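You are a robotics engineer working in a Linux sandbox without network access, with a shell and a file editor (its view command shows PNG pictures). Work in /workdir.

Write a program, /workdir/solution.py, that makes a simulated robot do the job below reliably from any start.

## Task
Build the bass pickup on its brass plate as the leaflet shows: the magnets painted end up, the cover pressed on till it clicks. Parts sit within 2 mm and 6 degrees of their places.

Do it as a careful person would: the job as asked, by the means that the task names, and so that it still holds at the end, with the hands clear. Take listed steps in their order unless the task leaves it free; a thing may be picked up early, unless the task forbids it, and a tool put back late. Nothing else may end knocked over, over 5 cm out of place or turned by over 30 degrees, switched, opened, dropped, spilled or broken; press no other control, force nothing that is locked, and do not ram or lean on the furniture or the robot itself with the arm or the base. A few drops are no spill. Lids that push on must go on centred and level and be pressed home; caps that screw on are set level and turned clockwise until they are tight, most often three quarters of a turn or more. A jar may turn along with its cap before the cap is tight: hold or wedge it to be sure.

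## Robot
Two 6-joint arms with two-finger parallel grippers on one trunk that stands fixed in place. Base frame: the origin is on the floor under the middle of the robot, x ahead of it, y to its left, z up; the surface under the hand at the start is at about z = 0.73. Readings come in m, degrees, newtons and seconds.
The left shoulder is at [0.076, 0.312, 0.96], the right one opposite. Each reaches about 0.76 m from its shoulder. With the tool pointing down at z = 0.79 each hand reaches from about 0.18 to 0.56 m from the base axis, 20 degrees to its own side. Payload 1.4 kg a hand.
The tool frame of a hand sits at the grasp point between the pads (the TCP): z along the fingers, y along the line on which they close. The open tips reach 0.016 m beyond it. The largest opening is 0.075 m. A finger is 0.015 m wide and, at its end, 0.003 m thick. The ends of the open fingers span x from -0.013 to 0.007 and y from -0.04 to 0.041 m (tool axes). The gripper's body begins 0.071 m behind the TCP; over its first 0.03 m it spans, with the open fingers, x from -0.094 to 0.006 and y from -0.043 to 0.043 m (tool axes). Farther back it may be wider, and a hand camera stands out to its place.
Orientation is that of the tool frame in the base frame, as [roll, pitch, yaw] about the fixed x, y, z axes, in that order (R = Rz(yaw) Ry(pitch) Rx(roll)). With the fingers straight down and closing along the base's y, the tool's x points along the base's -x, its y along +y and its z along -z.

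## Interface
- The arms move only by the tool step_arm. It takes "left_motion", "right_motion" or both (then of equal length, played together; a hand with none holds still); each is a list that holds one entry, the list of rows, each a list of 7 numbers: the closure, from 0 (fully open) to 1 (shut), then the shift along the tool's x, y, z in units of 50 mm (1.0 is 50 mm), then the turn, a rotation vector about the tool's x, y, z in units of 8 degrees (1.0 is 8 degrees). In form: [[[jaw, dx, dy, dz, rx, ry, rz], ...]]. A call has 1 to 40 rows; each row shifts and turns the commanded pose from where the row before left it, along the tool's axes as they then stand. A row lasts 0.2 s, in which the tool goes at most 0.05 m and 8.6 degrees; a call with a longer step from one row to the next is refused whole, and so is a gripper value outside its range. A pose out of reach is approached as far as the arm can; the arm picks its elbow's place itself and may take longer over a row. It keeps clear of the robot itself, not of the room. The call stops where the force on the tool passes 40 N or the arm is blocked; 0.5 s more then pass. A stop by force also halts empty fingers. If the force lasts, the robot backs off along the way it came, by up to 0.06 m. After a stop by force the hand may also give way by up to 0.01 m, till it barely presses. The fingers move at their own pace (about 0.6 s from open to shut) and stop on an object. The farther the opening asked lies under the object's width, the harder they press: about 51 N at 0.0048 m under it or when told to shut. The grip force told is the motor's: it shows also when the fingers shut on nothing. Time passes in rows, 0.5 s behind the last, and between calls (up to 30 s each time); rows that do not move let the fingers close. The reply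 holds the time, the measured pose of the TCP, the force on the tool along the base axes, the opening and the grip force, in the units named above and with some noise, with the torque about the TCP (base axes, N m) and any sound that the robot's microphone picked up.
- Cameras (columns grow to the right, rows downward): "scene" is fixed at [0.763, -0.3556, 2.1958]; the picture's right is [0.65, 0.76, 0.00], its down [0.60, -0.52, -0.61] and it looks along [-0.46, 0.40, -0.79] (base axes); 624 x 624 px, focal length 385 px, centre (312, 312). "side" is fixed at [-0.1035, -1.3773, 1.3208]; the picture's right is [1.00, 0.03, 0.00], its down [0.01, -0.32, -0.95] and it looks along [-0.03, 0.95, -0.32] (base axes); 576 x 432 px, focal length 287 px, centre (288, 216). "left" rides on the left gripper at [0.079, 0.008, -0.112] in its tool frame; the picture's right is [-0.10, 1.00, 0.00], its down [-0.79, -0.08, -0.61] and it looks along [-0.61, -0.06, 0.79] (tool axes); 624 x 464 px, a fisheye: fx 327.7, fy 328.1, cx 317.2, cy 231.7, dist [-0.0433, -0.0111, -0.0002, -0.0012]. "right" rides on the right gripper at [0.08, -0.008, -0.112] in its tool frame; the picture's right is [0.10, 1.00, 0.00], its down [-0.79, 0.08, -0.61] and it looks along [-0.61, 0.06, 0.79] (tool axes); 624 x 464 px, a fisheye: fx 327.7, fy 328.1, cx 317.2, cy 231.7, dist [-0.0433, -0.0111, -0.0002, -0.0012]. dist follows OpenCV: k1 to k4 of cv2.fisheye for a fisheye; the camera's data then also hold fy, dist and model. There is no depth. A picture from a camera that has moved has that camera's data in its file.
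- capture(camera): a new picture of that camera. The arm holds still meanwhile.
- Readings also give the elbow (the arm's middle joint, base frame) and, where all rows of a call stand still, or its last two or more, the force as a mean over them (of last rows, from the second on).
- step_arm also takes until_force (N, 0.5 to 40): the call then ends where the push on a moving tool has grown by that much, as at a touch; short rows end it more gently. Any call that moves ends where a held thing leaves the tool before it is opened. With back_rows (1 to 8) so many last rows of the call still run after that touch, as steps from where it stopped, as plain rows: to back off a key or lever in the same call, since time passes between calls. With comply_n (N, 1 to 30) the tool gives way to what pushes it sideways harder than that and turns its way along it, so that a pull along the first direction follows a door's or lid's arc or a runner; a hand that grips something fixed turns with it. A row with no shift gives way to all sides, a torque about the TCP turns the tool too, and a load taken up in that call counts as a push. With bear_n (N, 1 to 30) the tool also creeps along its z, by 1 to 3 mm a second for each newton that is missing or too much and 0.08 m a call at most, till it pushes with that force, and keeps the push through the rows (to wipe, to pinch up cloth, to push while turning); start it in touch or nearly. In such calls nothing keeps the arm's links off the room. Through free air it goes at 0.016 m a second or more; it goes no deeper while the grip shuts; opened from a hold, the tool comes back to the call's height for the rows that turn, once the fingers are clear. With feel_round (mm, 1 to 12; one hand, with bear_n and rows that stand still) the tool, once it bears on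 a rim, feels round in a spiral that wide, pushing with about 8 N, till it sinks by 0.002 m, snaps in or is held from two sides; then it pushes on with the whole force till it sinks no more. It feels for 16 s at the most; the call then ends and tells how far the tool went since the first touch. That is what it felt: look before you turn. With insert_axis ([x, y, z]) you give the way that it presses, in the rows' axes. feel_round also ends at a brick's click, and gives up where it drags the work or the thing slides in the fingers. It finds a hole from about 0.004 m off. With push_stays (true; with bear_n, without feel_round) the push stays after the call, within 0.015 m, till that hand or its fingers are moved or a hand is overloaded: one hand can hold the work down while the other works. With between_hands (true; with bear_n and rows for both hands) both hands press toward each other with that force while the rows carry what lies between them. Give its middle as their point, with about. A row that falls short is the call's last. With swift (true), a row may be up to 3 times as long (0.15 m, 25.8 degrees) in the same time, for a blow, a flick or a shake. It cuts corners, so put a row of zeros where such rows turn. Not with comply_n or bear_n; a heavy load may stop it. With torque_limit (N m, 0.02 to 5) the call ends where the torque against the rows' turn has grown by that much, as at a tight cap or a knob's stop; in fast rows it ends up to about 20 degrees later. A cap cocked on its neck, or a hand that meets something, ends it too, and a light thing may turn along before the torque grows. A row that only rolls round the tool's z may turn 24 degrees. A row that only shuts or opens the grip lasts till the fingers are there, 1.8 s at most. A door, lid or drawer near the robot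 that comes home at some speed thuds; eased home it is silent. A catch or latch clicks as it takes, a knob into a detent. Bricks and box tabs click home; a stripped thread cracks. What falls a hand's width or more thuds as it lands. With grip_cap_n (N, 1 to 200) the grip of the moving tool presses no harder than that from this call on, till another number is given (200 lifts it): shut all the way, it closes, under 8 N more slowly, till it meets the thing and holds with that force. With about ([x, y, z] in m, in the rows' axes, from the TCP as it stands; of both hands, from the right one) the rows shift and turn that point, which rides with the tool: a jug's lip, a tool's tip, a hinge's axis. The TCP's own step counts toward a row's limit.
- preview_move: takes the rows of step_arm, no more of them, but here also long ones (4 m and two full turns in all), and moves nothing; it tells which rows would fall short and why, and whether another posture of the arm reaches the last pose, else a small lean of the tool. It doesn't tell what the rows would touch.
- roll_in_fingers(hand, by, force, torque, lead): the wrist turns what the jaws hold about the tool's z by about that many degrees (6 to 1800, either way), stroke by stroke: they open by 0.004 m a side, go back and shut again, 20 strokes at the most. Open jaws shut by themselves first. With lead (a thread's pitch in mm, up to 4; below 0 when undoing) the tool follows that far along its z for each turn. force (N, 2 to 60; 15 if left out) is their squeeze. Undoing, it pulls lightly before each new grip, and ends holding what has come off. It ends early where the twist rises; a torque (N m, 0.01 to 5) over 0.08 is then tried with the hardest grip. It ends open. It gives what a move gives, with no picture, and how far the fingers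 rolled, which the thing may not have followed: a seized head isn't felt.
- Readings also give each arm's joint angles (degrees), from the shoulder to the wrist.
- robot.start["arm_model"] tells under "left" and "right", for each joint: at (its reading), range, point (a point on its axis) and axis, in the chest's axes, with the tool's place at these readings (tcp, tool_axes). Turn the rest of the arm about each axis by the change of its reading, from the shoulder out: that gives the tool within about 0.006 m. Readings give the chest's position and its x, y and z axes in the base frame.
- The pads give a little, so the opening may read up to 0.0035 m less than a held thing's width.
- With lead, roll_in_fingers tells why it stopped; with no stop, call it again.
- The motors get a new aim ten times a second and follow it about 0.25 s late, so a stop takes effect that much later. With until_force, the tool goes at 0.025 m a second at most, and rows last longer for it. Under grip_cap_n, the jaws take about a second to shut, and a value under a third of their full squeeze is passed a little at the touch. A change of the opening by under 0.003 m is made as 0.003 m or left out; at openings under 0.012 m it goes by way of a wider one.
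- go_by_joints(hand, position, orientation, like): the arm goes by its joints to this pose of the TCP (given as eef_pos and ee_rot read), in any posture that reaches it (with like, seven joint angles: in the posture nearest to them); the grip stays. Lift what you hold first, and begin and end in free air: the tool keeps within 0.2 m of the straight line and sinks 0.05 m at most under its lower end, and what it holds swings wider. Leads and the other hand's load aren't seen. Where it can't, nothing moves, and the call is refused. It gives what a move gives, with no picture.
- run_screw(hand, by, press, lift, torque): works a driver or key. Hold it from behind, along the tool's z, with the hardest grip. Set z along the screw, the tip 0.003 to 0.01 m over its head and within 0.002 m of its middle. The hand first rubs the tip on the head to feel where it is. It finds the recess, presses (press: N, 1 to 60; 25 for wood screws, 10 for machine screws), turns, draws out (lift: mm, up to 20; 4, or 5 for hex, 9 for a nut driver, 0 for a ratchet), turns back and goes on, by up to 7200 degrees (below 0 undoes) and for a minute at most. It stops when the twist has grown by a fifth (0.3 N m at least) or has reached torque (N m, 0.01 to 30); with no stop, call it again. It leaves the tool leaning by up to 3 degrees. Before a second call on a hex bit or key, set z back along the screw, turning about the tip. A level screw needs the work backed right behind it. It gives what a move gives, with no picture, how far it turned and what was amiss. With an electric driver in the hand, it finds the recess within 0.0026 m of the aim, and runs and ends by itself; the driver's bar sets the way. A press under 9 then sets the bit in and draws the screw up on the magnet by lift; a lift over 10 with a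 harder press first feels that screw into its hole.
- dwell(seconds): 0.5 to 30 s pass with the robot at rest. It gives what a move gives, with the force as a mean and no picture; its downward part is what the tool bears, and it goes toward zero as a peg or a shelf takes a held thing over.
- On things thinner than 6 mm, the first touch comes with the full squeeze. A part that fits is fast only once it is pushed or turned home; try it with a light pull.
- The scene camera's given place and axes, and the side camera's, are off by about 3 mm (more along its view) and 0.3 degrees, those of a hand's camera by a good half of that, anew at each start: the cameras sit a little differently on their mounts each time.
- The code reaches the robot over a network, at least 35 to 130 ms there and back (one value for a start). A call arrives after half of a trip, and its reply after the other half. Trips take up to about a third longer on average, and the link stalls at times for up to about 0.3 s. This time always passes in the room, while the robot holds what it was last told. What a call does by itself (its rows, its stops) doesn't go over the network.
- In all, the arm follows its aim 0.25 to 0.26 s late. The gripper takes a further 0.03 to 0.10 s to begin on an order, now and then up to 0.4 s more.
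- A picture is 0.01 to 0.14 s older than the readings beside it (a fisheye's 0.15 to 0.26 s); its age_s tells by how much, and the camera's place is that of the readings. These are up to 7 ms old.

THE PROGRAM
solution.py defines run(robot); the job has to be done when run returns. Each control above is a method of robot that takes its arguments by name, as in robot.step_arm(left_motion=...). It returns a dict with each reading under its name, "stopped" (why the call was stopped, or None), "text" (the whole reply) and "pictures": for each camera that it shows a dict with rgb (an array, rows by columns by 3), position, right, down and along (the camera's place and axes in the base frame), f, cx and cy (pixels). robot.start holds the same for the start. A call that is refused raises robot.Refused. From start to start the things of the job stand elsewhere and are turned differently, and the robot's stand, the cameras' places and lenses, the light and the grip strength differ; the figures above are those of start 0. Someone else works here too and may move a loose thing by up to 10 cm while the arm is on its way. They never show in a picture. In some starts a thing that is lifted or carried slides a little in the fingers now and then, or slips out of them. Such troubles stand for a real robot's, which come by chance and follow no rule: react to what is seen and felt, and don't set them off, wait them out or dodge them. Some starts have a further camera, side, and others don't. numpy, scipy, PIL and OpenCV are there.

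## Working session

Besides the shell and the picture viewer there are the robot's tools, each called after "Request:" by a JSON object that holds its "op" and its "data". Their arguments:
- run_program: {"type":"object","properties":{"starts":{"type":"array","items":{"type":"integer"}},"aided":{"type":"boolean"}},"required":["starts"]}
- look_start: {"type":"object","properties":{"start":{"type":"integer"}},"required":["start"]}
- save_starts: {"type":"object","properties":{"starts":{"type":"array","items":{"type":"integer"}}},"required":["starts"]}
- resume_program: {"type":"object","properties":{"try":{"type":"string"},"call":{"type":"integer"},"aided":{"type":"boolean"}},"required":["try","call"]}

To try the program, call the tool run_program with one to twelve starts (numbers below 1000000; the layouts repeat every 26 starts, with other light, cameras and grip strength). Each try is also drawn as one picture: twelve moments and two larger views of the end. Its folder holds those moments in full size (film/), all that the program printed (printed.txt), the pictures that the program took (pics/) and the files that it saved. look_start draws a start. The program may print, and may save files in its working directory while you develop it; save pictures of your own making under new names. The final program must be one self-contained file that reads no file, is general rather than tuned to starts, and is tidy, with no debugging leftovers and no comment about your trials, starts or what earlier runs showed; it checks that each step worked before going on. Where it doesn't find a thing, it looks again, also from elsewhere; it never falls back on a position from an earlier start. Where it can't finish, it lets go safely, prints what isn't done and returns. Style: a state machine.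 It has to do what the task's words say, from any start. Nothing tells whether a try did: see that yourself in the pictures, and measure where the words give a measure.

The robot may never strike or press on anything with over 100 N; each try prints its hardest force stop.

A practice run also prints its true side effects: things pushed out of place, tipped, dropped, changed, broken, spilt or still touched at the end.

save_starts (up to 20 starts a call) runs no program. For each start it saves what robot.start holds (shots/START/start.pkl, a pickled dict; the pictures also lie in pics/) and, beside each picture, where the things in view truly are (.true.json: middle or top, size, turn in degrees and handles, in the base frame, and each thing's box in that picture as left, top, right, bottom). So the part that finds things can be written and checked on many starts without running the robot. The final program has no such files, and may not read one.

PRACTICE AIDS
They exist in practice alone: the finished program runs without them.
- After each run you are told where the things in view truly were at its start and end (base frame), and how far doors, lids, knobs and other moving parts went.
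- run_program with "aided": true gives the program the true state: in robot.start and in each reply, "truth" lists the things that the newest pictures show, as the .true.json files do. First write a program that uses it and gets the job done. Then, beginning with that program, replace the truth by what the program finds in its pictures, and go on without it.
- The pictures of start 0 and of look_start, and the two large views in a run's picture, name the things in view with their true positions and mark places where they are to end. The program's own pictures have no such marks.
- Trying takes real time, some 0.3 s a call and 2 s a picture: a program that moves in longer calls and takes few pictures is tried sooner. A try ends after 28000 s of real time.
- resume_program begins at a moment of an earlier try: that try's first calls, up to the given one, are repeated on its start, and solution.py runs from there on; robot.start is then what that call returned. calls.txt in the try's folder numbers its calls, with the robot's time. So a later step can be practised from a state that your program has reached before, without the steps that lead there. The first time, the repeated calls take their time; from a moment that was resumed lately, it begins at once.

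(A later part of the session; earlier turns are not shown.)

Request:
{"op": "run_program", "data": {"starts": [130,131,132,133,134,135,136,137,138,139,140,141]}}

```text
start 130: the program ran to its end; ended at 673 s after 420 calls; force stops 0; side effects: none; picture: runs/031_start130/film.png
truly, at the start (base frame, m): wound coil middle [0.458, 0.086, 0.746], turned -101.0 degrees; wound coil middle [0.461, -0.276, 0.744], turned -76.0 degrees; blue pole magnet middle [0.574, 0.097, 0.748], turned -90.0 degrees; red pole magnet middle [0.574, 0.129, 0.749], turned -90.0 degrees; blue pole magnet middle [0.526, 0.129, 0.748], turned -90.0 degrees; red pole magnet middle [0.526, 0.097, 0.749], turned -90.0 degrees; black pickup cover middle [0.542, -0.277, 0.744], turned 177.0 degrees; brass pickup plate middle [0.55, -0.05, 0.743], turned -90.0 degrees; pickup kit board middle [0.55, -0.05, 0.738], turned -90.0 degrees; yellow band t-shirt middle [0.655, 0.414, 0.765], its own corners (two of the hem, then the upper outer ends) [[0.65, 0.333, 0.732], [0.632, 0.409, 0.731], [0.753, 0.43, 0.731], [0.582, 0.353, 0.733]], the middle of its top edge [0.708, 0.506, 0.732], 17% lying open
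truly, at the end (base frame, m): wound coil middle [0.559, -0.052, 0.749], turned -90.0 degrees; wound coil middle [0.537, -0.051, 0.749], turned 90.0 degrees; blue pole magnet middle [0.537, -0.023, 0.751], turned -101.0 degrees; red pole magnet middle [0.537, -0.042, 0.752], turned -101.0 degrees; red pole magnet middle [0.559, -0.061, 0.752], turned -85.0 degrees; blue pole magnet middle [0.559, -0.023, 0.751], turned -92.0 degrees; blue pole magnet middle [0.537, -0.08, 0.751], turned -84.0 degrees; red pole magnet middle [0.537, -0.061, 0.752], turned -79.0 degrees; red pole magnet middle [0.559, -0.042, 0.752], turned -94.0 degrees; blue pole magnet middle [0.559, -0.08, 0.751], turned 29.0 degrees; black pickup cover middle [0.548, -0.051, 0.75], turned -91.0 degrees; yellow band t-shirt middle [0.655, 0.414, 0.765], its own corners (two of the hem, then the upper outer ends) [[0.65, 0.333, 0.732], [0.632, 0.409, 0.731], [0.753, 0.43, 0.731], [0.582, 0.353, 0.733]], the middle of its top edge [0.708, 0.506, 0.732], 17% lying open; brass pickup plate middle [0.548, -0.051, 0.743], turned -90.0 degrees; pickup kit board middle [0.548, -0.051, 0.738], turned -90.0 degrees; orange pick tin middle [0.5, -0.51, 0.552], turned -95.0 degrees
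Setback: stopped in row 8 (right hand): the arm was blocked (hand on something outside); the commanded pose is now the measured one.
The pickup is built, and its cover has clicked.

start 131: the program ran to its end; ended at 826 s after 572 calls; force stops 0; side effects: none; picture: runs/031_start131/film.png
truly, at the start (base frame, m): wound coil middle [0.604, -0.11, 0.744], turned -164.0 degrees; wound coil middle [0.483, -0.239, 0.737], turned 26.0 degrees; blue pole magnet middle [0.524, 0.147, 0.748], turned -90.0 degrees; red pole magnet middle [0.524, 0.179, 0.749], turned -90.0 degrees; red pole magnet middle [0.476, 0.115, 0.749], turned -90.0 degrees; blue pole magnet middle [0.476, 0.179, 0.748], turned -90.0 degrees; blue pole magnet middle [0.524, 0.115, 0.748], turned -90.0 degrees; red pole magnet middle [0.524, 0.083, 0.749], turned -90.0 degrees; red pole magnet middle [0.476, 0.147, 0.749], turned -90.0 degrees; blue pole magnet middle [0.476, 0.083, 0.748], turned -90.0 degrees; black pickup cover middle [0.488, -0.121, 0.747], turned -64.0 degrees; brass pickup plate middle [0.5, 0.0, 0.743], turned -90.0 degrees; pickup kit board middle [0.5, 0.0, 0.738], turned -90.0 degrees; yellow band t-shirt middle [0.605, 0.464, 0.765], its own corners (two of the hem, then the upper outer ends) [[0.6, 0.383, 0.732], [0.582, 0.459, 0.731], [0.703, 0.48, 0.731], [0.532, 0.403, 0.733]], the middle of its top edge [0.658, 0.556, 0.732], 17% lying open
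truly, at the end (base frame, m): wound coil middle [0.489, 0.004, 0.749], turned 90.0 degrees; blue pole magnet middle [0.489, 0.032, 0.751], turned 114.0 degrees; red pole magnet middle [0.489, 0.013, 0.752], turned -88.0 degrees; red pole magnet middle [0.511, -0.006, 0.752], turned -89.0 degrees; blue pole magnet middle [0.489, -0.025, 0.751], turned -79.0 degrees; red pole magnet middle [0.489, -0.006, 0.752], turned -88.0 degrees; red pole magnet middle [0.511, 0.013, 0.752], turned -88.0 degrees; blue pole magnet middle [0.511, -0.025, 0.751], turned -83.0 degrees; black pickup cover middle [0.5, 0.004, 0.75], turned 90.0 degrees; yellow band t-shirt middle [0.605, 0.464, 0.765], its own corners (two of the hem, then the upper outer ends) [[0.6, 0.383, 0.732], [0.582, 0.459, 0.731], [0.703, 0.48, 0.731], [0.532, 0.403, 0.733]], the middle of its top edge [0.658, 0.556, 0.732], 17% lying open; orange cloth middle [0.669, -0.414, 0.749], its own corners [[0.575, -0.448, 0.731], [0.646, -0.493, 0.731], [0.696, -0.379, 0.753], [0.62, -0.387, 0.731]], 22% lying open; pickup kit board middle [0.5, 0.004, 0.738], turned -90.0 degrees; brass pickup plate middle [0.5, 0.004, 0.743], turned -90.0 degrees
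Setback: the grip on the coil part is amiss.
Setback: the cover part doesn't go into its seat.
Setback: the cover part doesn't go into its seat.
The pickup is built, and its cover has clicked.

start 132: the program ran to its end; ended at 676 s after 448 calls; force stops 0; side effects: none; picture: runs/031_start132/film.png
truly, at the start (base frame, m): wound coil middle [0.561, -0.039, 0.746], turned -87.0 degrees; wound coil middle [0.488, -0.227, 0.746], turned 103.0 degrees; blue pole magnet middle [0.524, 0.097, 0.748], turned -90.0 degrees; red pole magnet middle [0.524, 0.129, 0.749], turned -90.0 degrees; red pole magnet middle [0.476, 0.065, 0.749], turned -90.0 degrees; blue pole magnet middle [0.476, 0.129, 0.748], turned -90.0 degrees; blue pole magnet middle [0.524, 0.065, 0.748], turned -90.0 degrees; red pole magnet middle [0.524, 0.033, 0.749], turned -90.0 degrees; red pole magnet middle [0.476, 0.097, 0.749], turned -90.0 degrees; blue pole magnet middle [0.476, 0.033, 0.748], turned -90.0 degrees; black pickup cover middle [0.415, -0.253, 0.744], turned -79.0 degrees; brass pickup plate middle [0.5, -0.05, 0.743], turned -90.0 degrees; pickup kit board middle [0.5, -0.05, 0.738], turned -90.0 degrees; yellow band t-shirt middle [0.605, 0.414, 0.765], its own corners (two of the hem, then the upper outer ends) [[0.6, 0.333, 0.732], [0.582, 0.409, 0.731], [0.703, 0.43, 0.731], [0.532, 0.353, 0.733]], the middle of its top edge [0.658, 0.506, 0.732], 17% lying open
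truly, at the end (base frame, m): wound coil middle [0.51, -0.05, 0.749], turned -90.0 degrees; wound coil middle [0.488, -0.05, 0.749], turned -90.0 degrees; blue pole magnet middle [0.488, -0.021, 0.751], turned -89.0 degrees; red pole magnet middle [0.488, -0.04, 0.752], turned -90.0 degrees; red pole magnet middle [0.511, -0.059, 0.752], turned -92.0 degrees; blue pole magnet middle [0.51, -0.021, 0.751], turned -91.0 degrees; blue pole magnet middle [0.488, -0.078, 0.751], turned -89.0 degrees; red pole magnet middle [0.488, -0.059, 0.752], turned -94.0 degrees; red pole magnet middle [0.51, -0.04, 0.752], turned -92.0 degrees; blue pole magnet middle [0.51, -0.078, 0.751], turned -91.0 degrees; black pickup cover middle [0.499, -0.05, 0.75], turned 89.0 degrees; yellow band t-shirt middle [0.605, 0.414, 0.765], its own corners (two of the hem, then the upper outer ends) [[0.6, 0.333, 0.732], [0.582, 0.409, 0.731], [0.703, 0.43, 0.731], [0.532, 0.353, 0.733]], the middle of its top edge [0.658, 0.506, 0.732], 17% lying open; brass pickup plate middle [0.499, -0.05, 0.743], turned -90.0 degrees; pickup kit board middle [0.499, -0.05, 0.738], turned -90.0 degrees; orange cloth middle [0.669, -0.464, 0.749], its own corners [[0.575, -0.498, 0.731], [0.646, -0.543, 0.731], [0.696, -0.429, 0.753], [0.62, -0.437, 0.731]], 22% lying open
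Setback: the cover part doesn't go into its seat.
The pickup is built, and its cover has clicked.

start 133: the program ran to its end; ended at 802 s after 503 calls; force stops 0; side effects: none; picture: runs/031_start133/film.png
truly, at the start (base frame, m): wound coil middle [0.604, -0.034, 0.744], turned -42.0 degrees; wound coil middle [0.517, -0.292, 0.746], turned 84.0 degrees; blue pole magnet middle [0.524, 0.047, 0.748], turned -90.0 degrees; red pole magnet middle [0.524, 0.079, 0.749], turned -90.0 degrees; red pole magnet middle [0.476, 0.015, 0.749], turned -90.0 degrees; blue pole magnet middle [0.476, 0.079, 0.748], turned -90.0 degrees; blue pole magnet middle [0.524, 0.015, 0.748], turned -90.0 degrees; red pole magnet middle [0.524, -0.017, 0.749], turned -90.0 degrees; red pole magnet middle [0.476, 0.047, 0.749], turned -90.0 degrees; blue pole magnet middle [0.476, -0.017, 0.748], turned -90.0 degrees; black pickup cover middle [0.417, -0.268, 0.747], turned 28.0 degrees; brass pickup plate middle [0.5, -0.1, 0.743], turned -90.0 degrees; pickup kit board middle [0.5, -0.1, 0.738], turned -90.0 degrees; yellow band t-shirt middle [0.605, 0.364, 0.765], its own corners (two of the hem, then the upper outer ends) [[0.6, 0.283, 0.732], [0.582, 0.359, 0.731], [0.703, 0.38, 0.731], [0.532, 0.303, 0.733]], the middle of its top edge [0.658, 0.456, 0.732], 17% lying open
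truly, at the end (base frame, m): wound coil middle [0.51, -0.1, 0.749], turned -90.0 degrees; wound coil middle [0.488, -0.1, 0.749], turned -90.0 degrees; blue pole magnet middle [0.488, -0.071, 0.751], turned -109.0 degrees; red pole magnet middle [0.488, -0.091, 0.752], turned -87.0 degrees; blue pole magnet middle [0.511, -0.071, 0.751], turned -112.0 degrees; blue pole magnet middle [0.488, -0.129, 0.751], turned -89.0 degrees; red pole magnet middle [0.488, -0.11, 0.752], turned -87.0 degrees; blue pole magnet middle [0.51, -0.129, 0.751], turned -139.0 degrees; black pickup cover middle [0.499, -0.1, 0.75], turned -90.0 degrees; yellow band t-shirt middle [0.605, 0.364, 0.765], its own corners (two of the hem, then the upper outer ends) [[0.6, 0.283, 0.732], [0.582, 0.359, 0.731], [0.703, 0.38, 0.731], [0.532, 0.303, 0.733]], the middle of its top edge [0.658, 0.456, 0.732], 17% lying open; brass pickup plate middle [0.499, -0.1, 0.743], turned -90.0 degrees; pickup kit board middle [0.499, -0.1, 0.738], turned -90.0 degrees; orange pick tin middle [0.45, -0.56, 0.552], turned -95.0 degrees
Setback: stopped in row 23 (right hand): the held thing left the tool; the commanded pose is now the measured one.
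The pickup is built, and its cover has clicked.

start 134: the program ran to its end; ended at 564 s after 400 calls; force stops 0; side effects: none; picture: runs/031_start134/film.png
truly, at the start (base frame, m): wound coil middle [0.39, 0.149, 0.743], turned -54.0 degrees; wound coil middle [0.447, -0.171, 0.743], turned 163.0 degrees; blue pole magnet middle [0.524, 0.197, 0.748], turned -90.0 degrees; red pole magnet middle [0.524, 0.229, 0.749], turned -90.0 degrees; red pole magnet middle [0.476, 0.165, 0.749], turned -90.0 degrees; blue pole magnet middle [0.476, 0.229, 0.748], turned -90.0 degrees; blue pole magnet middle [0.524, 0.165, 0.748], turned -90.0 degrees; red pole magnet middle [0.476, 0.197, 0.749], turned -90.0 degrees; black pickup cover middle [0.448, -0.085, 0.747], turned -87.0 degrees; brass pickup plate middle [0.5, 0.05, 0.743], turned -90.0 degrees; pickup kit board middle [0.5, 0.05, 0.738], turned -90.0 degrees; yellow band t-shirt middle [0.605, 0.514, 0.765], its own corners (two of the hem, then the upper outer ends) [[0.601, 0.433, 0.732], [0.582, 0.509, 0.731], [0.703, 0.53, 0.731], [0.532, 0.453, 0.733]], the middle of its top edge [0.658, 0.606, 0.732], 17% lying open
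truly, at the end (base frame, m): wound coil middle [0.489, 0.052, 0.749], turned -90.0 degrees; wound coil middle [0.511, 0.051, 0.749], turned -89.0 degrees; blue pole magnet middle [0.488, 0.08, 0.751], turned 111.0 degrees; red pole magnet middle [0.489, 0.061, 0.752], turned -107.0 degrees; red pole magnet middle [0.511, 0.042, 0.752], turned -86.0 degrees; blue pole magnet middle [0.511, 0.08, 0.751], turned 94.0 degrees; blue pole magnet middle [0.489, 0.023, 0.751], turned -109.0 degrees; red pole magnet middle [0.489, 0.042, 0.752], turned -90.0 degrees; red pole magnet middle [0.511, 0.061, 0.752], turned -89.0 degrees; blue pole magnet middle [0.511, 0.023, 0.751], turned -86.0 degrees; black pickup cover middle [0.5, 0.051, 0.75], turned -89.0 degrees; pickup kit board middle [0.5, 0.051, 0.738], turned -90.0 degrees; yellow band t-shirt middle [0.605, 0.514, 0.765], its own corners (two of the hem, then the upper outer ends) [[0.601, 0.433, 0.732], [0.582, 0.509, 0.731], [0.703, 0.53, 0.731], [0.532, 0.453, 0.733]], the middle of its top edge [0.658, 0.606, 0.732], 17% lying open; brass pickup plate middle [0.5, 0.051, 0.743], turned -90.0 degrees; orange cloth middle [0.669, -0.364, 0.749], its own corners [[0.575, -0.398, 0.731], [0.646, -0.443, 0.731], [0.696, -0.329, 0.753], [0.62, -0.337, 0.731]], 22% lying open; order board middle [0.495, -0.41, 0.539], turned -90.0 degrees
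The pickup is built, and its cover has clicked.

start 135: the program ran to its end; ended at 661 s after 417 calls; force stops 0; side effects: none; picture: runs/031_start135/film.png
truly, at the start (base frame, m): wound coil middle [0.592, 0.227, 0.746], turned 174.0 degrees; wound coil middle [0.51, -0.035, 0.746], turned -95.0 degrees; blue pole magnet middle [0.524, 0.247, 0.748], turned -90.0 degrees; red pole magnet middle [0.524, 0.279, 0.749], turned -90.0 degrees; red pole magnet middle [0.476, 0.215, 0.749], turned -90.0 degrees; blue pole magnet middle [0.476, 0.279, 0.748], turned -90.0 degrees; red pole magnet middle [0.524, 0.183, 0.749], turned -90.0 degrees; red pole magnet middle [0.476, 0.247, 0.749], turned -90.0 degrees; blue pole magnet middle [0.476, 0.183, 0.748], turned -90.0 degrees; black pickup cover middle [0.42, -0.044, 0.747], turned -157.0 degrees; brass pickup plate middle [0.5, 0.1, 0.743], turned -90.0 degrees; pickup kit board middle [0.5, 0.1, 0.738], turned -90.0 degrees
truly, at the end (base frame, m): wound coil middle [0.51, 0.101, 0.749], turned 91.0 degrees; wound coil middle [0.488, 0.101, 0.749], turned 90.0 degrees; blue pole magnet middle [0.488, 0.129, 0.751], turned -105.0 degrees; red pole magnet middle [0.488, 0.11, 0.752], turned -108.0 degrees; red pole magnet middle [0.51, 0.091, 0.752], turned -131.0 degrees; blue pole magnet middle [0.488, 0.072, 0.751], turned -108.0 degrees; red pole magnet middle [0.488, 0.091, 0.752], turned 114.0 degrees; red pole magnet middle [0.51, 0.11, 0.752], turned -109.0 degrees; blue pole magnet middle [0.51, 0.072, 0.751], turned -102.0 degrees; black pickup cover middle [0.499, 0.1, 0.75], turned 90.0 degrees; pickup kit board middle [0.499, 0.1, 0.738], turned -90.0 degrees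; brass pickup plate middle [0.499, 0.1, 0.743], turned -90.0 degrees; orange cloth middle [0.669, -0.314, 0.749], its own corners [[0.575, -0.348, 0.731], [0.646, -0.393, 0.731], [0.696, -0.279, 0.753], [0.62, -0.287, 0.731]], 22% lying open; yellow band t-shirt middle [0.605, 0.564, 0.765], its own corners (two of the hem, then the upper outer ends) [[0.601, 0.483, 0.732], [0.582, 0.559, 0.731], [0.703, 0.58, 0.731], [0.532, 0.503, 0.733]], the middle of its top edge [0.658, 0.656, 0.732], 17% lying open
The pickup is built, and its cover has clicked.

start 136: the program ran to its end; ended at 850 s after 574 calls; force stops 0; side effects: none; picture: runs/031_start136/film.png
truly, at the start (base frame, m): wound coil middle [0.627, 0.047, 0.746], turned 138.0 degrees; wound coil middle [0.56, -0.085, 0.746], turned -95.0 degrees; red pole magnet middle [0.574, 0.229, 0.749], turned -90.0 degrees; red pole magnet middle [0.526, 0.165, 0.749], turned -90.0 degrees; blue pole magnet middle [0.526, 0.229, 0.748], turned -90.0 degrees; red pole magnet middle [0.526, 0.197, 0.749], turned -90.0 degrees; black pickup cover middle [0.445, -0.169, 0.743], turned -75.0 degrees; brass pickup plate middle [0.55, 0.05, 0.743], turned -90.0 degrees; pickup kit board middle [0.55, 0.05, 0.738], turned -90.0 degrees
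truly, at the end (base frame, m): wound coil middle [0.536, 0.051, 0.749], turned 90.0 degrees; wound coil middle [0.557, 0.051, 0.749], turned -90.0 degrees; blue pole magnet middle [0.535, 0.08, 0.751], turned 109.0 degrees; red pole magnet middle [0.535, 0.061, 0.752], turned -106.0 degrees; red pole magnet middle [0.558, 0.042, 0.752], turned -88.0 degrees; blue pole magnet middle [0.557, 0.08, 0.751], turned -112.0 degrees; blue pole magnet middle [0.535, 0.023, 0.751], turned -110.0 degrees; red pole magnet middle [0.535, 0.042, 0.752], turned 31.0 degrees; red pole magnet middle [0.557, 0.061, 0.752], turned -89.0 degrees; blue pole magnet middle [0.558, 0.023, 0.751], turned -94.0 degrees; black pickup cover middle [0.546, 0.051, 0.75], turned -89.0 degrees; orange pick tin middle [0.5, -0.41, 0.552], turned -95.0 degrees; pickup kit board middle [0.547, 0.051, 0.738], turned -90.0 degrees; brass pickup plate middle [0.546, 0.051, 0.743], turned -90.0 degrees; yellow band t-shirt middle [0.655, 0.514, 0.765], its own corners (two of the hem, then the upper outer ends) [[0.651, 0.433, 0.732], [0.632, 0.509, 0.731], [0.753, 0.53, 0.731], [0.582, 0.453, 0.733]], the middle of its top edge [0.708, 0.606, 0.732], 17% lying open; order board middle [0.545, -0.41, 0.539], turned -90.0 degrees
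Setback: the grip on the coil part is amiss.
Setback: stopped in row 1 (left hand): the held thing left the tool; the commanded pose is now the measured one.
Setback: the grip on the coil part is amiss.
The pickup is built, and its cover has clicked.

start 137: the program ran to its end; ended at 984 s after 575 calls; force stops 0; side effects: none; picture: runs/031_start137/film.png
truly, at the start (base frame, m): wound coil middle [0.656, -0.101, 0.742], turned -109.0 degrees; wound coil middle [0.56, -0.035, 0.746], turned -95.0 degrees; blue pole magnet middle [0.574, 0.247, 0.748], turned -90.0 degrees; red pole magnet middle [0.574, 0.279, 0.749], turned -90.0 degrees; red pole magnet middle [0.526, 0.215, 0.749], turned -90.0 degrees; blue pole magnet middle [0.526, 0.279, 0.748], turned -90.0 degrees; blue pole magnet middle [0.574, 0.215, 0.748], turned -90.0 degrees; red pole magnet middle [0.574, 0.183, 0.749], turned -90.0 degrees; red pole magnet middle [0.526, 0.247, 0.749], turned -90.0 degrees; blue pole magnet middle [0.526, 0.183, 0.748], turned -90.0 degrees; black pickup cover middle [0.498, -0.035, 0.747], turned -87.0 degrees; pickup kit board middle [0.55, 0.1, 0.738], turned -90.0 degrees; brass pickup plate middle [0.55, 0.1, 0.743], turned -90.0 degrees; orange cloth middle [0.719, -0.314, 0.749], its own corners [[0.625, -0.348, 0.731], [0.696, -0.393, 0.731], [0.746, -0.279, 0.753], [0.67, -0.287, 0.731]], 22% lying open
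truly, at the end (base frame, m): wound coil middle [0.537, 0.101, 0.749], turned 90.0 degrees; wound coil middle [0.559, 0.101, 0.749], turned -89.0 degrees; blue pole magnet middle [0.537, 0.13, 0.751], turned -109.0 degrees; red pole magnet middle [0.537, 0.11, 0.752], turned -108.0 degrees; red pole magnet middle [0.56, 0.092, 0.752], turned 34.0 degrees; blue pole magnet middle [0.537, 0.072, 0.751], turned -108.0 degrees; red pole magnet middle [0.537, 0.091, 0.752], turned 147.0 degrees; red pole magnet middle [0.559, 0.111, 0.752], turned -90.0 degrees; blue pole magnet middle [0.559, 0.073, 0.751], turned -109.0 degrees; black pickup cover middle [0.548, 0.101, 0.75], turned -90.0 degrees; pickup kit board middle [0.548, 0.101, 0.738], turned -90.0 degrees; brass pickup plate middle [0.548, 0.101, 0.743], turned -89.0 degrees; order board middle [0.545, -0.36, 0.539], turned -90.0 degrees
Setback: stopped in row 10 (left hand): the held thing left the tool; the commanded pose is now the measured one.
The pickup is built, and its cover has clicked.

start 138: the program ran to its end; ended at 705 s after 433 calls; force stops 0; side effects: none; picture: runs/031_start138/film.png
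truly, at the start (base frame, m): wound coil middle [0.585, -0.218, 0.746], turned 69.0 degrees; wound coil middle [0.51, -0.185, 0.746], turned -95.0 degrees; blue pole magnet middle [0.524, 0.097, 0.748], turned -90.0 degrees; red pole magnet middle [0.524, 0.129, 0.749], turned -90.0 degrees; red pole magnet middle [0.476, 0.065, 0.749], turned -90.0 degrees; blue pole magnet middle [0.476, 0.129, 0.748], turned -90.0 degrees; blue pole magnet middle [0.524, 0.065, 0.748], turned -90.0 degrees; red pole magnet middle [0.524, 0.033, 0.749], turned -90.0 degrees; red pole magnet middle [0.476, 0.097, 0.749], turned -90.0 degrees; blue pole magnet middle [0.476, 0.033, 0.748], turned -90.0 degrees; black pickup cover middle [0.398, -0.262, 0.744], turned 71.0 degrees; brass pickup plate middle [0.5, -0.05, 0.743], turned -90.0 degrees; pickup kit board middle [0.5, -0.05, 0.738], turned -90.0 degrees
truly, at the end (base frame, m): wound coil middle [0.511, -0.049, 0.749], turned 90.0 degrees; wound coil middle [0.488, -0.049, 0.749], turned -90.0 degrees; blue pole magnet middle [0.488, -0.02, 0.751], turned -89.0 degrees; red pole magnet middle [0.488, -0.039, 0.752], turned 30.0 degrees; red pole magnet middle [0.51, -0.058, 0.752], turned -91.0 degrees; blue pole magnet middle [0.51, -0.02, 0.751], turned -88.0 degrees; blue pole magnet middle [0.488, -0.077, 0.751], turned -105.0 degrees; red pole magnet middle [0.488, -0.058, 0.752], turned 31.0 degrees; red pole magnet middle [0.51, -0.039, 0.752], turned -88.0 degrees; blue pole magnet middle [0.51, -0.077, 0.751], turned -90.0 degrees; black pickup cover middle [0.5, -0.049, 0.75], turned -90.0 degrees; yellow band t-shirt middle [0.605, 0.414, 0.765], its own corners (two of the hem, then the upper outer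 ends) [[0.6, 0.333, 0.732], [0.582, 0.409, 0.731], [0.703, 0.43, 0.731], [0.532, 0.353, 0.733]], the middle of its top edge [0.658, 0.506, 0.732], 17% lying open; brass pickup plate middle [0.5, -0.049, 0.743], turned -90.0 degrees; pickup kit board middle [0.499, -0.049, 0.738], turned -90.0 degrees; orange cloth middle [0.669, -0.464, 0.749], its own corners [[0.575, -0.498, 0.731], [0.646, -0.543, 0.731], [0.696, -0.429, 0.753], [0.62, -0.437, 0.731]], 22% lying open
Setback: stopped in row 22 (right hand): the held thing left the tool; the commanded pose is now the measured one.
The pickup is built, and its cover has clicked.

start 139: the program ran to its end; ended at 603 s after 397 calls; force stops 0; side effects: none; picture: runs/031_start139/film.png
truly, at the start (base frame, m): wound coil middle [0.586, -0.285, 0.746], turned -61.0 degrees; wound coil middle [0.51, -0.235, 0.746], turned -95.0 degrees; blue pole magnet middle [0.524, 0.047, 0.748], turned -90.0 degrees; red pole magnet middle [0.524, 0.079, 0.749], turned -90.0 degrees; red pole magnet middle [0.476, 0.015, 0.749], turned -90.0 degrees; blue pole magnet middle [0.476, 0.079, 0.748], turned -90.0 degrees; blue pole magnet middle [0.524, 0.015, 0.748], turned -90.0 degrees; red pole magnet middle [0.524, -0.017, 0.749], turned -90.0 degrees; red pole magnet middle [0.476, 0.047, 0.749], turned -90.0 degrees; blue pole magnet middle [0.476, -0.017, 0.748], turned -90.0 degrees; black pickup cover middle [0.448, -0.235, 0.747], turned -87.0 degrees; brass pickup plate middle [0.5, -0.1, 0.743], turned -90.0 degrees; pickup kit board middle [0.5, -0.1, 0.738], turned -90.0 degrees; yellow band t-shirt middle [0.605, 0.364, 0.765], its own corners (two of the hem, then the upper outer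 ends) [[0.6, 0.283, 0.732], [0.582, 0.359, 0.731], [0.703, 0.38, 0.731], [0.532, 0.303, 0.733]], the middle of its top edge [0.658, 0.456, 0.732], 17% lying open
truly, at the end (base frame, m): wound coil middle [0.51, -0.102, 0.749], turned 90.0 degrees; wound coil middle [0.488, -0.102, 0.749], turned -90.0 degrees; blue pole magnet middle [0.488, -0.073, 0.751], turned -91.0 degrees; red pole magnet middle [0.489, -0.092, 0.752], turned -87.0 degrees; red pole magnet middle [0.51, -0.111, 0.752], turned -110.0 degrees; blue pole magnet middle [0.51, -0.073, 0.751], turned -117.0 degrees; blue pole magnet middle [0.488, -0.13, 0.751], turned -90.0 degrees; red pole magnet middle [0.489, -0.111, 0.752], turned -81.0 degrees; red pole magnet middle [0.51, -0.092, 0.752], turned -101.0 degrees; blue pole magnet middle [0.511, -0.13, 0.751], turned 50.0 degrees; black pickup cover middle [0.499, -0.101, 0.75], turned -90.0 degrees; yellow band t-shirt middle [0.605, 0.364, 0.765], its own corners (two of the hem, then the upper outer ends) [[0.6, 0.283, 0.732], [0.582, 0.359, 0.731], [0.703, 0.38, 0.731], [0.532, 0.303, 0.733]], the middle of its top edge [0.658, 0.456, 0.732], 17% lying open; brass pickup plate middle [0.499, -0.101, 0.743], turned -90.0 degrees; pickup kit board middle [0.499, -0.101, 0.738], turned -90.0 degrees; folded yellow band t-shirt middle [0.546, 0.317, 0.575], turned -89.0 degrees; folded yellow band t-shirt middle [0.541, 0.311, 0.554], turned -91.0 degrees
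The pickup is built, and its cover has clicked.

start 140: the program ran to its end; ended at 614 s after 404 calls; force stops 0; side effects: none; picture: runs/031_start140/film.png
truly, at the start (base frame, m): wound coil middle [0.569, -0.282, 0.746], turned -20.0 degrees; wound coil middle [0.448, -0.323, 0.741], turned -3.0 degrees; blue pole magnet middle [0.524, 0.047, 0.748], turned -90.0 degrees; red pole magnet middle [0.524, 0.079, 0.749], turned -90.0 degrees; red pole magnet middle [0.476, 0.015, 0.749], turned -90.0 degrees; blue pole magnet middle [0.476, 0.079, 0.748], turned -90.0 degrees; blue pole magnet middle [0.524, 0.015, 0.748], turned -90.0 degrees; red pole magnet middle [0.524, -0.017, 0.749], turned -90.0 degrees; red pole magnet middle [0.476, 0.047, 0.749], turned -90.0 degrees; blue pole magnet middle [0.476, -0.017, 0.748], turned -90.0 degrees; black pickup cover middle [0.448, -0.235, 0.747], turned -87.0 degrees; brass pickup plate middle [0.5, -0.1, 0.743], turned -90.0 degrees; pickup kit board middle [0.5, -0.1, 0.738], turned -90.0 degrees; yellow band t-shirt middle [0.605, 0.364, 0.765], its own corners (two of the hem, then the upper outer ends) [[0.6, 0.283, 0.732], [0.582, 0.359, 0.731], [0.703, 0.38, 0.731], [0.532, 0.303, 0.733]], the middle of its top edge [0.658, 0.456, 0.732], 17% lying open
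truly, at the end (base frame, m): wound coil middle [0.511, -0.097, 0.749], turned 90.0 degrees; wound coil middle [0.489, -0.097, 0.749], turned 90.0 degrees; blue pole magnet middle [0.488, -0.068, 0.751], turned -109.0 degrees; red pole magnet middle [0.489, -0.087, 0.752], turned -115.0 degrees; red pole magnet middle [0.511, -0.106, 0.752], turned -93.0 degrees; blue pole magnet middle [0.512, -0.068, 0.751], turned -110.0 degrees; blue pole magnet middle [0.488, -0.125, 0.751], turned -88.0 degrees; red pole magnet middle [0.488, -0.106, 0.752], turned -97.0 degrees; red pole magnet middle [0.511, -0.087, 0.752], turned -109.0 degrees; blue pole magnet middle [0.511, -0.125, 0.751], turned 50.0 degrees; black pickup cover middle [0.5, -0.097, 0.75], turned -91.0 degrees; yellow band t-shirt middle [0.605, 0.364, 0.765], its own corners (two of the hem, then the upper outer ends) [[0.6, 0.283, 0.732], [0.582, 0.359, 0.731], [0.703, 0.38, 0.731], [0.532, 0.303, 0.733]], the middle of its top edge [0.658, 0.456, 0.732], 17% lying open; brass pickup plate middle [0.5, -0.097, 0.743], turned -90.0 degrees; pickup kit board middle [0.5, -0.097, 0.738], turned -90.0 degrees; shirt board middle [0.545, 0.31, 0.539], turned -90.0 degrees; orange cloth middle [0.669, -0.514, 0.749], its own corners [[0.575, -0.548, 0.731], [0.646, -0.593, 0.731], [0.696, -0.479, 0.753], [0.619, -0.487, 0.731]], 22% lying open
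Setback: the grip on the coil part is amiss.
The pickup is built, and its cover has clicked.

start 141: the program ran to its end; ended at 586 s after 394 calls; force stops 0; side effects: none; picture: runs/031_start141/film.png
truly, at the start (base frame, m): wound coil middle [0.449, 0.131, 0.744], turned -108.0 degrees; wound coil middle [0.588, -0.166, 0.746], turned 70.0 degrees; blue pole magnet middle [0.574, 0.147, 0.748], turned -90.0 degrees; red pole magnet middle [0.574, 0.179, 0.749], turned -90.0 degrees; red pole magnet middle [0.526, 0.115, 0.749], turned -90.0 degrees; blue pole magnet middle [0.526, 0.179, 0.748], turned -90.0 degrees; blue pole magnet middle [0.574, 0.115, 0.748], turned -90.0 degrees; red pole magnet middle [0.574, 0.083, 0.749], turned -90.0 degrees; red pole magnet middle [0.526, 0.147, 0.749], turned -90.0 degrees; blue pole magnet middle [0.526, 0.083, 0.748], turned -90.0 degrees; black pickup cover middle [0.482, -0.197, 0.747], turned 105.0 degrees; pickup kit board middle [0.55, 0.0, 0.738], turned -90.0 degrees; brass pickup plate middle [0.55, 0.0, 0.743], turned -90.0 degrees
truly, at the end (base frame, m): wound coil middle [0.537, 0.003, 0.749], turned -90.0 degrees; wound coil middle [0.56, 0.002, 0.749], turned 90.0 degrees; blue pole magnet middle [0.537, 0.031, 0.751], turned -111.0 degrees; red pole magnet middle [0.538, 0.012, 0.752], turned -101.0 degrees; red pole magnet middle [0.56, -0.007, 0.752], turned -81.0 degrees; blue pole magnet middle [0.56, 0.031, 0.751], turned -90.0 degrees; blue pole magnet middle [0.537, -0.026, 0.751], turned -101.0 degrees; red pole magnet middle [0.537, -0.007, 0.752], turned -101.0 degrees; red pole magnet middle [0.56, 0.012, 0.752], turned -102.0 degrees; blue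 pole magnet middle [0.56, -0.026, 0.751], turned -82.0 degrees; black pickup cover middle [0.549, 0.002, 0.75], turned -91.0 degrees; yellow band t-shirt middle [0.655, 0.464, 0.765], its own corners (two of the hem, then the upper outer ends) [[0.65, 0.383, 0.732], [0.632, 0.459, 0.731], [0.753, 0.48, 0.731], [0.582, 0.403, 0.733]], the middle of its top edge [0.708, 0.556, 0.732], 17% lying open; orange pick tin middle [0.5, -0.46, 0.552], turned -95.0 degrees; pickup kit board middle [0.549, 0.002, 0.738], turned -90.0 degrees
Setback: stopped in row 10 (left hand): the arm was blocked (hand on something outside); the commanded pose is now the measured one.
The pickup is built, and its cover has clicked.
```

```bash
cd /workdir; ls runs/031_start131/film runs/031_start131/pics | head -30; ls runs/031_start131/pics | tail -8; grep -hE "FORCE|heard" runs/025_*/log.txt runs/027_*/log.txt | grep -B0 -E "heard|FORCE" | cut -c1-150 | tail -60
```

```text
runs/031_start131/film:
00_0s.png
01_38s.png
02_75s.png
03_97s.png
04_138s.png
05_193s.png
06_269s.png
07_378s.png
08_529s.png
09_619s.png
10_726s.png
11_826s.png

runs/031_start131/pics:
000_left.json
000_left.png
000_right.json
000_right.png
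000_scene.json
000_scene.png
000_side.json
000_side.png
005_right.json
005_right.png
007_left.json
007_left.png
011_right.json
011_right.png
016_left.json
607_right.json
607_right.png
611_right.json
611_right.png
617_left.json
617_left.png
621_left.json
621_left.png
  FORCE 375 [-0.1 -0.2 11.3] [-20.65  -7.71 -36.76  -0.69   6.17  -0.17]
   TEXT 376 None ['heard: snap']
  FORCE 376 [ 0.1 -0.2 18.6] [-38.62 -11.72 -59.5   -0.7   10.16  -0.31]
  FORCE 391 [-1.2 -0.3 13.7] [-28.69  14.18 -46.82   2.48   7.32   0.57]
  FORCE 392 [-1.  -0.5 21.1] [-50.23  22.96 -72.16   3.47  12.1    0.89]
   TEXT 393 None ['heard: snap']
  FORCE 393 [ 0.6 -1.2 28.1] [-71.63  31.93 -93.03   4.49  16.57   1.48]
   TEXT 397 None ['heard: snap']
  FORCE 397 [-1.4 -0.2 12. ] [-26.26   8.13 -37.74   0.81   6.59   0.2 ]
  FORCE 378 [-0.6 -0.3 11.7] [-27.25 -14.16 -45.68  -1.7    6.95  -0.08]
  FORCE 379 [-1.3 -0.4 19.7] [-47.44 -21.58 -71.49  -2.32  11.35  -0.49]
   TEXT 380 None ['heard: snap']
  FORCE 380 [-0.9  0.3 27.3] [-66.66 -28.7  -93.55  -3.13  15.24  -0.93]
  FORCE 389 [-1.1 -0.9 13.2] [-27.18  -6.34 -40.24  -0.23   5.66  -0.23]
   TEXT 390 None ['heard: snap']
  FORCE 390 [-0.2 -1.2 18.9] [-43.07  -8.58 -63.57  -0.05   9.03  -0.33]
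  FORCE 378 [ 0.2 -0.5 12.5] [-51.66  31.45 -67.9    7.91  11.54   0.44]
   TEXT 379 stopped in row 10 (left hand): the arm was blocked (hand on something outside); the commanded pose is now the measured one ['heard: snap',
  FORCE 392 [-2.   1.8 12.8] [-32.46  19.4  -45.79   4.36   7.65   0.  ]
   TEXT 393 None ['heard: snap']
  FORCE 393 [-1.3  1.4 21.3] [-55.42  34.25 -68.94   7.07  12.43   0.26]
  FORCE 384 [ 0.2  0.4 13. ] [-31.64 -14.96 -36.84  -4.93   5.43   0.16]
   TEXT 385 None ['heard: snap']
  FORCE 385 [ 1.4  0.  19.7] [-48.43 -26.92 -59.06  -8.12   8.47   0.24]
   TEXT 371 None ['heard: snap']
  FORCE 371 [ 1.1 -0.7 11.7] [-47.8   29.84 -63.3    7.69  11.     0.36]
  FORCE 437 [-0.5 -0.3 11.6] [-48.73 -32.9  -66.27  -7.43  11.3   -0.22]
   TEXT 438 stopped in row 10 (right hand): the arm was blocked (hand on something outside); the commanded pose is now the measured one ['heard: snap'
  FORCE 403 [ 0.9 -0.4 12.7] [-40.53  29.64 -47.99   6.63   8.73   0.33]
  FORCE 404 [ 0.1 -0.8 19.2] [-66.68  47.68 -73.99  10.65  14.21   0.29]
   TEXT 405 None ['heard: snap']
  FORCE 405 [ 1.3 -1.1 26.3] [-93.59  68.28 -93.26  14.4   19.25   0.27]
   TEXT 407 None ['heard: snap']
  FORCE 407 [-0.5  0.8 12.5] [-28.23 -16.96 -42.45  -3.75   6.49  -0.17]
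  FORCE 594 [ 0.1 -0.2 12.4] [-44.02 -27.43 -53.52  -5.86   9.92  -0.13]
  FORCE 595 [ 1.9  1.  19.7] [-73.57 -44.18 -79.07  -9.32  15.96  -0.32]
   TEXT 596 None ['heard: snap']
  FORCE 596 [ 2.4  1.6 25.5] [-105.95  -62.69 -100.    -12.79   22.53   -0.34]
   TEXT 443 None ['heard: snap']
  FORCE 443 [-1.3  1.1 12.5] [-25.61  -4.56 -43.43  -0.99   5.94  -0.41]
  FORCE 467 [-0.2 -0.6 12.8] [-49.05  27.49 -62.87   7.57  11.33   0.27]
   TEXT 468 stopped in row 9 (left hand): the arm was blocked (hand on something outside); the commanded pose is now the measured one ['heard: snap', 
  FORCE 495 [ 1.8 -1.  12. ] [-24.43  14.5  -45.53   5.77   5.6   -0.38]
   TEXT 496 None ['heard: snap']
  FORCE 496 [ 0.3 -0.6 19.4] [-42.18  29.75 -70.52   9.49   8.74  -0.6 ]
  FORCE 434 [-0.2  0.9 12.5] [-29.72  17.4  -44.36   3.89   7.08   0.17]
   TEXT 435 None ['heard: snap']
  FORCE 435 [-0.8  0.5 20.6] [-52.26  28.82 -68.15   6.36  11.75   0.07]
  FORCE 493 [-0.7  0.5 13.8] [-37.87 -28.15 -53.68  -6.13   8.39  -0.19]
  FORCE 494 [ 0.4  0.  20.7] [-63.49 -46.63 -79.65 -10.18  14.06  -0.18]
   TEXT 495 None ['heard: snap']
  FORCE 495 [ 0.3  0.7 26.7] [-89.43 -65.73 -97.67 -13.78  19.05  -0.34]
```

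```bash
cd /workdir && cat > dev/end.py <<'EOF'
"""contact sheet of the picture taken after the cover's release: RUNPREFIX"""
import sys,glob,cv2,numpy as np,os
ims=[]
for d in sorted(glob.glob('/workdir/runs/%s_*'%sys.argv[1])):
    f=sorted(p for p in glob.glob(d+'/pics/*.png'))[-3]
    im=cv2.imread(f)[::-1,::-1][120:400,150:470].copy(); cv2.putText(im,d[-3:]+' '+os.path.basename(f)[:-4],(4,16),0,.5,(255,255,255),1); ims.append(im)
while len(ims)%4: ims.append(ims[0]*0)
cv2.imwrite('/tmp/p.png',np.vstack([np.hstack(ims[i:i+4]) for i in range(0,len(ims),4)]))
EOF
python3 dev/end.py 031
```

```text
(no output)
```

View /tmp/p.png

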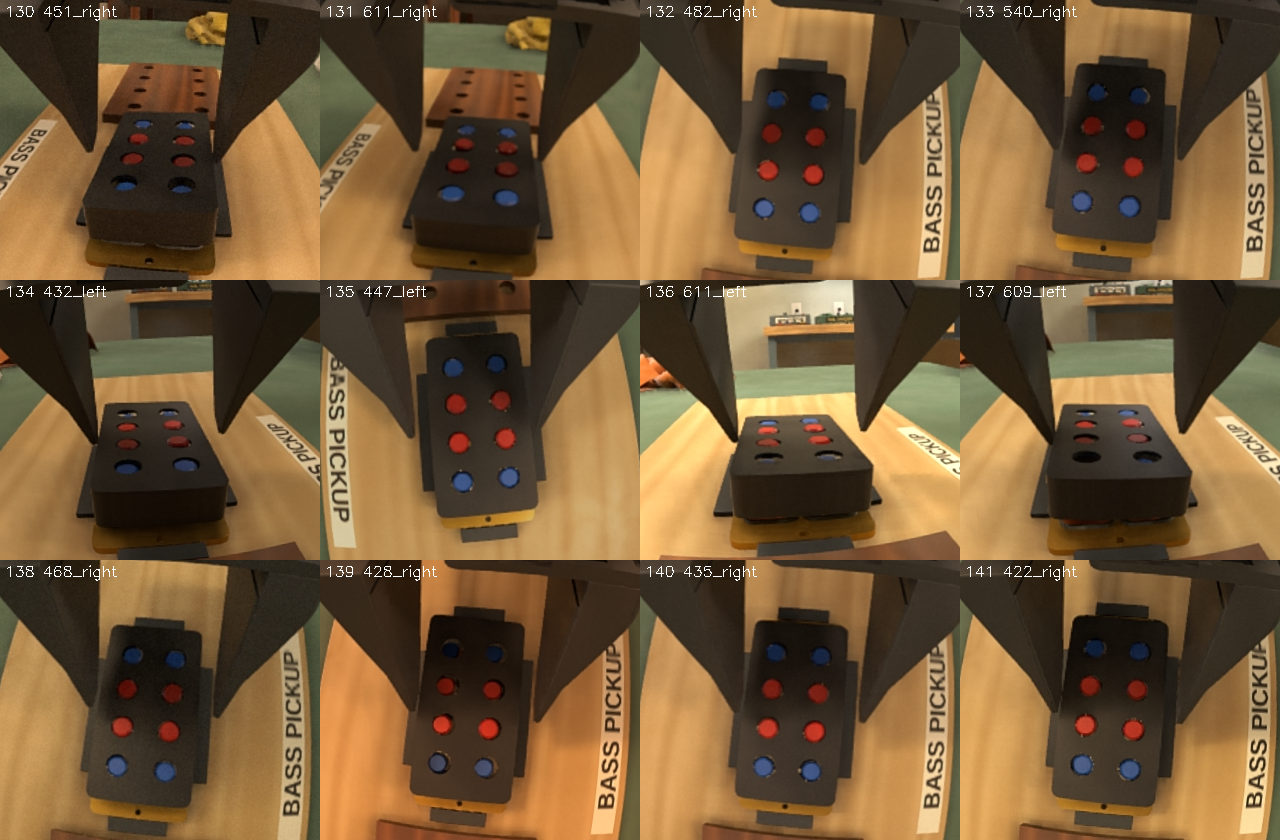

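```bash
cd /workdir && ls runs/031_start137/pics/*.png | tail -22 | xargs -n1 basename | tr '\n' ' '; python3 - <<'EOF'
import glob,cv2,numpy as np,os
fs=sorted(glob.glob('/workdir/runs/031_start137/pics/*.png'))
ims=[]
for f in fs[-18:-6:2]+fs[-2:]:
    im=cv2.imread(f)[::-1,::-1][100:400,150:470].copy(); cv2.putText(im,os.path.basename(f)[:-4],(4,16),0,.5,(255,255,255),1); ims.append(im)
film=cv2.imread('/workdir/runs/031_start137/film.png')[600:]
cv2.imwrite('/tmp/p.png',np.vstack([np.hstack(ims[i:i+4]) for i in range(0,len(ims),4)]+[film]))
EOF
```

```text
543_left.png 546_left.png 549_left.png 552_left.png 556_left.png 559_left.png 562_left.png 566_left.png 570_left.png 574_left.png 579_left.png 582_left.png 585_left.png 588_left.png 592_left.png 595_left.png 598_left.png 602_left.png 605_left.png 609_left.png 615_left.png 618_left.png 
```

View /tmp/p.png

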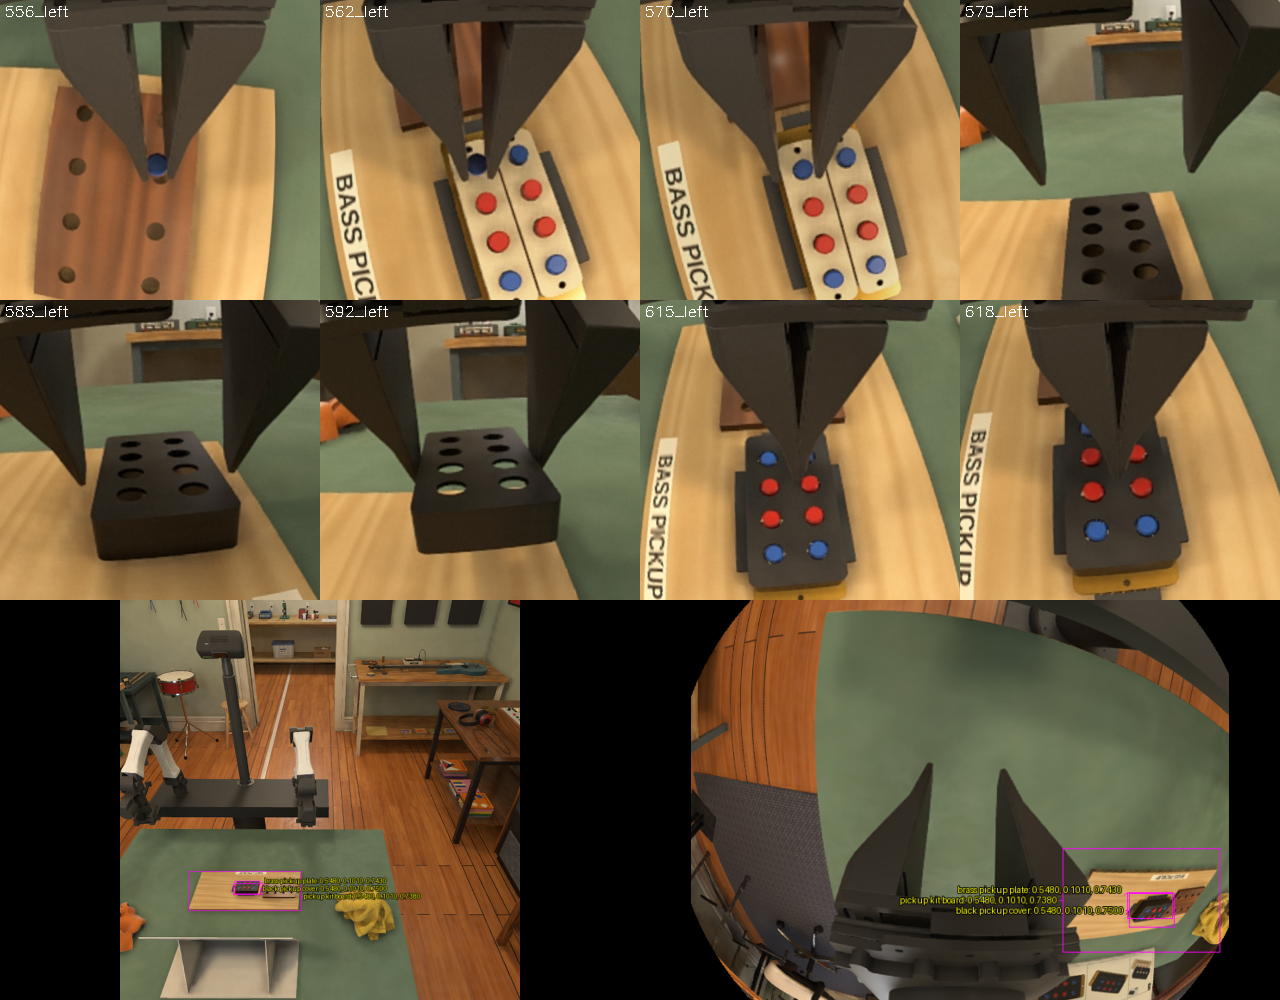

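```bash
cd /workdir && cat > dev/sheet.py <<'EOF'
"""RUN first last step cols : crops of raw pictures"""
import sys,glob,cv2,numpy as np,os
run,a,b,st,cols=sys.argv[1],*map(int,sys.argv[2:6])
fs=[f for f in sorted(glob.glob('/workdir/runs/%s/pics/*.png'%run)) if a<=int(os.path.basename(f).split('_')[0])<=b][::st]
ims=[]
for f in fs:
    im=cv2.imread(f)[::-1,::-1][140:400,180:440].copy(); cv2.putText(im,os.path.basename(f)[:-4],(4,16),0,.5,(255,255,255),1); ims.append(im)
while len(ims)%cols: ims.append(ims[0]*0)
cv2.imwrite('/tmp/p.png',np.vstack([np.hstack(ims[i:i+cols]) for i in range(0,len(ims),cols)]))
EOF
ls runs/031_start131/pics/*.png | tail -48 | xargs -n1 basename | cut -d_ -f1 | tr '\n' ' '; python3 dev/sheet.py 031_start131 470 611 2 5
```

```text
446 452 455 458 461 465 469 472 476 479 483 487 491 495 499 502 506 511 514 518 522 525 529 531 534 537 542 545 549 553 556 560 565 568 572 576 579 583 587 590 595 597 600 603 607 611 617 621 
```

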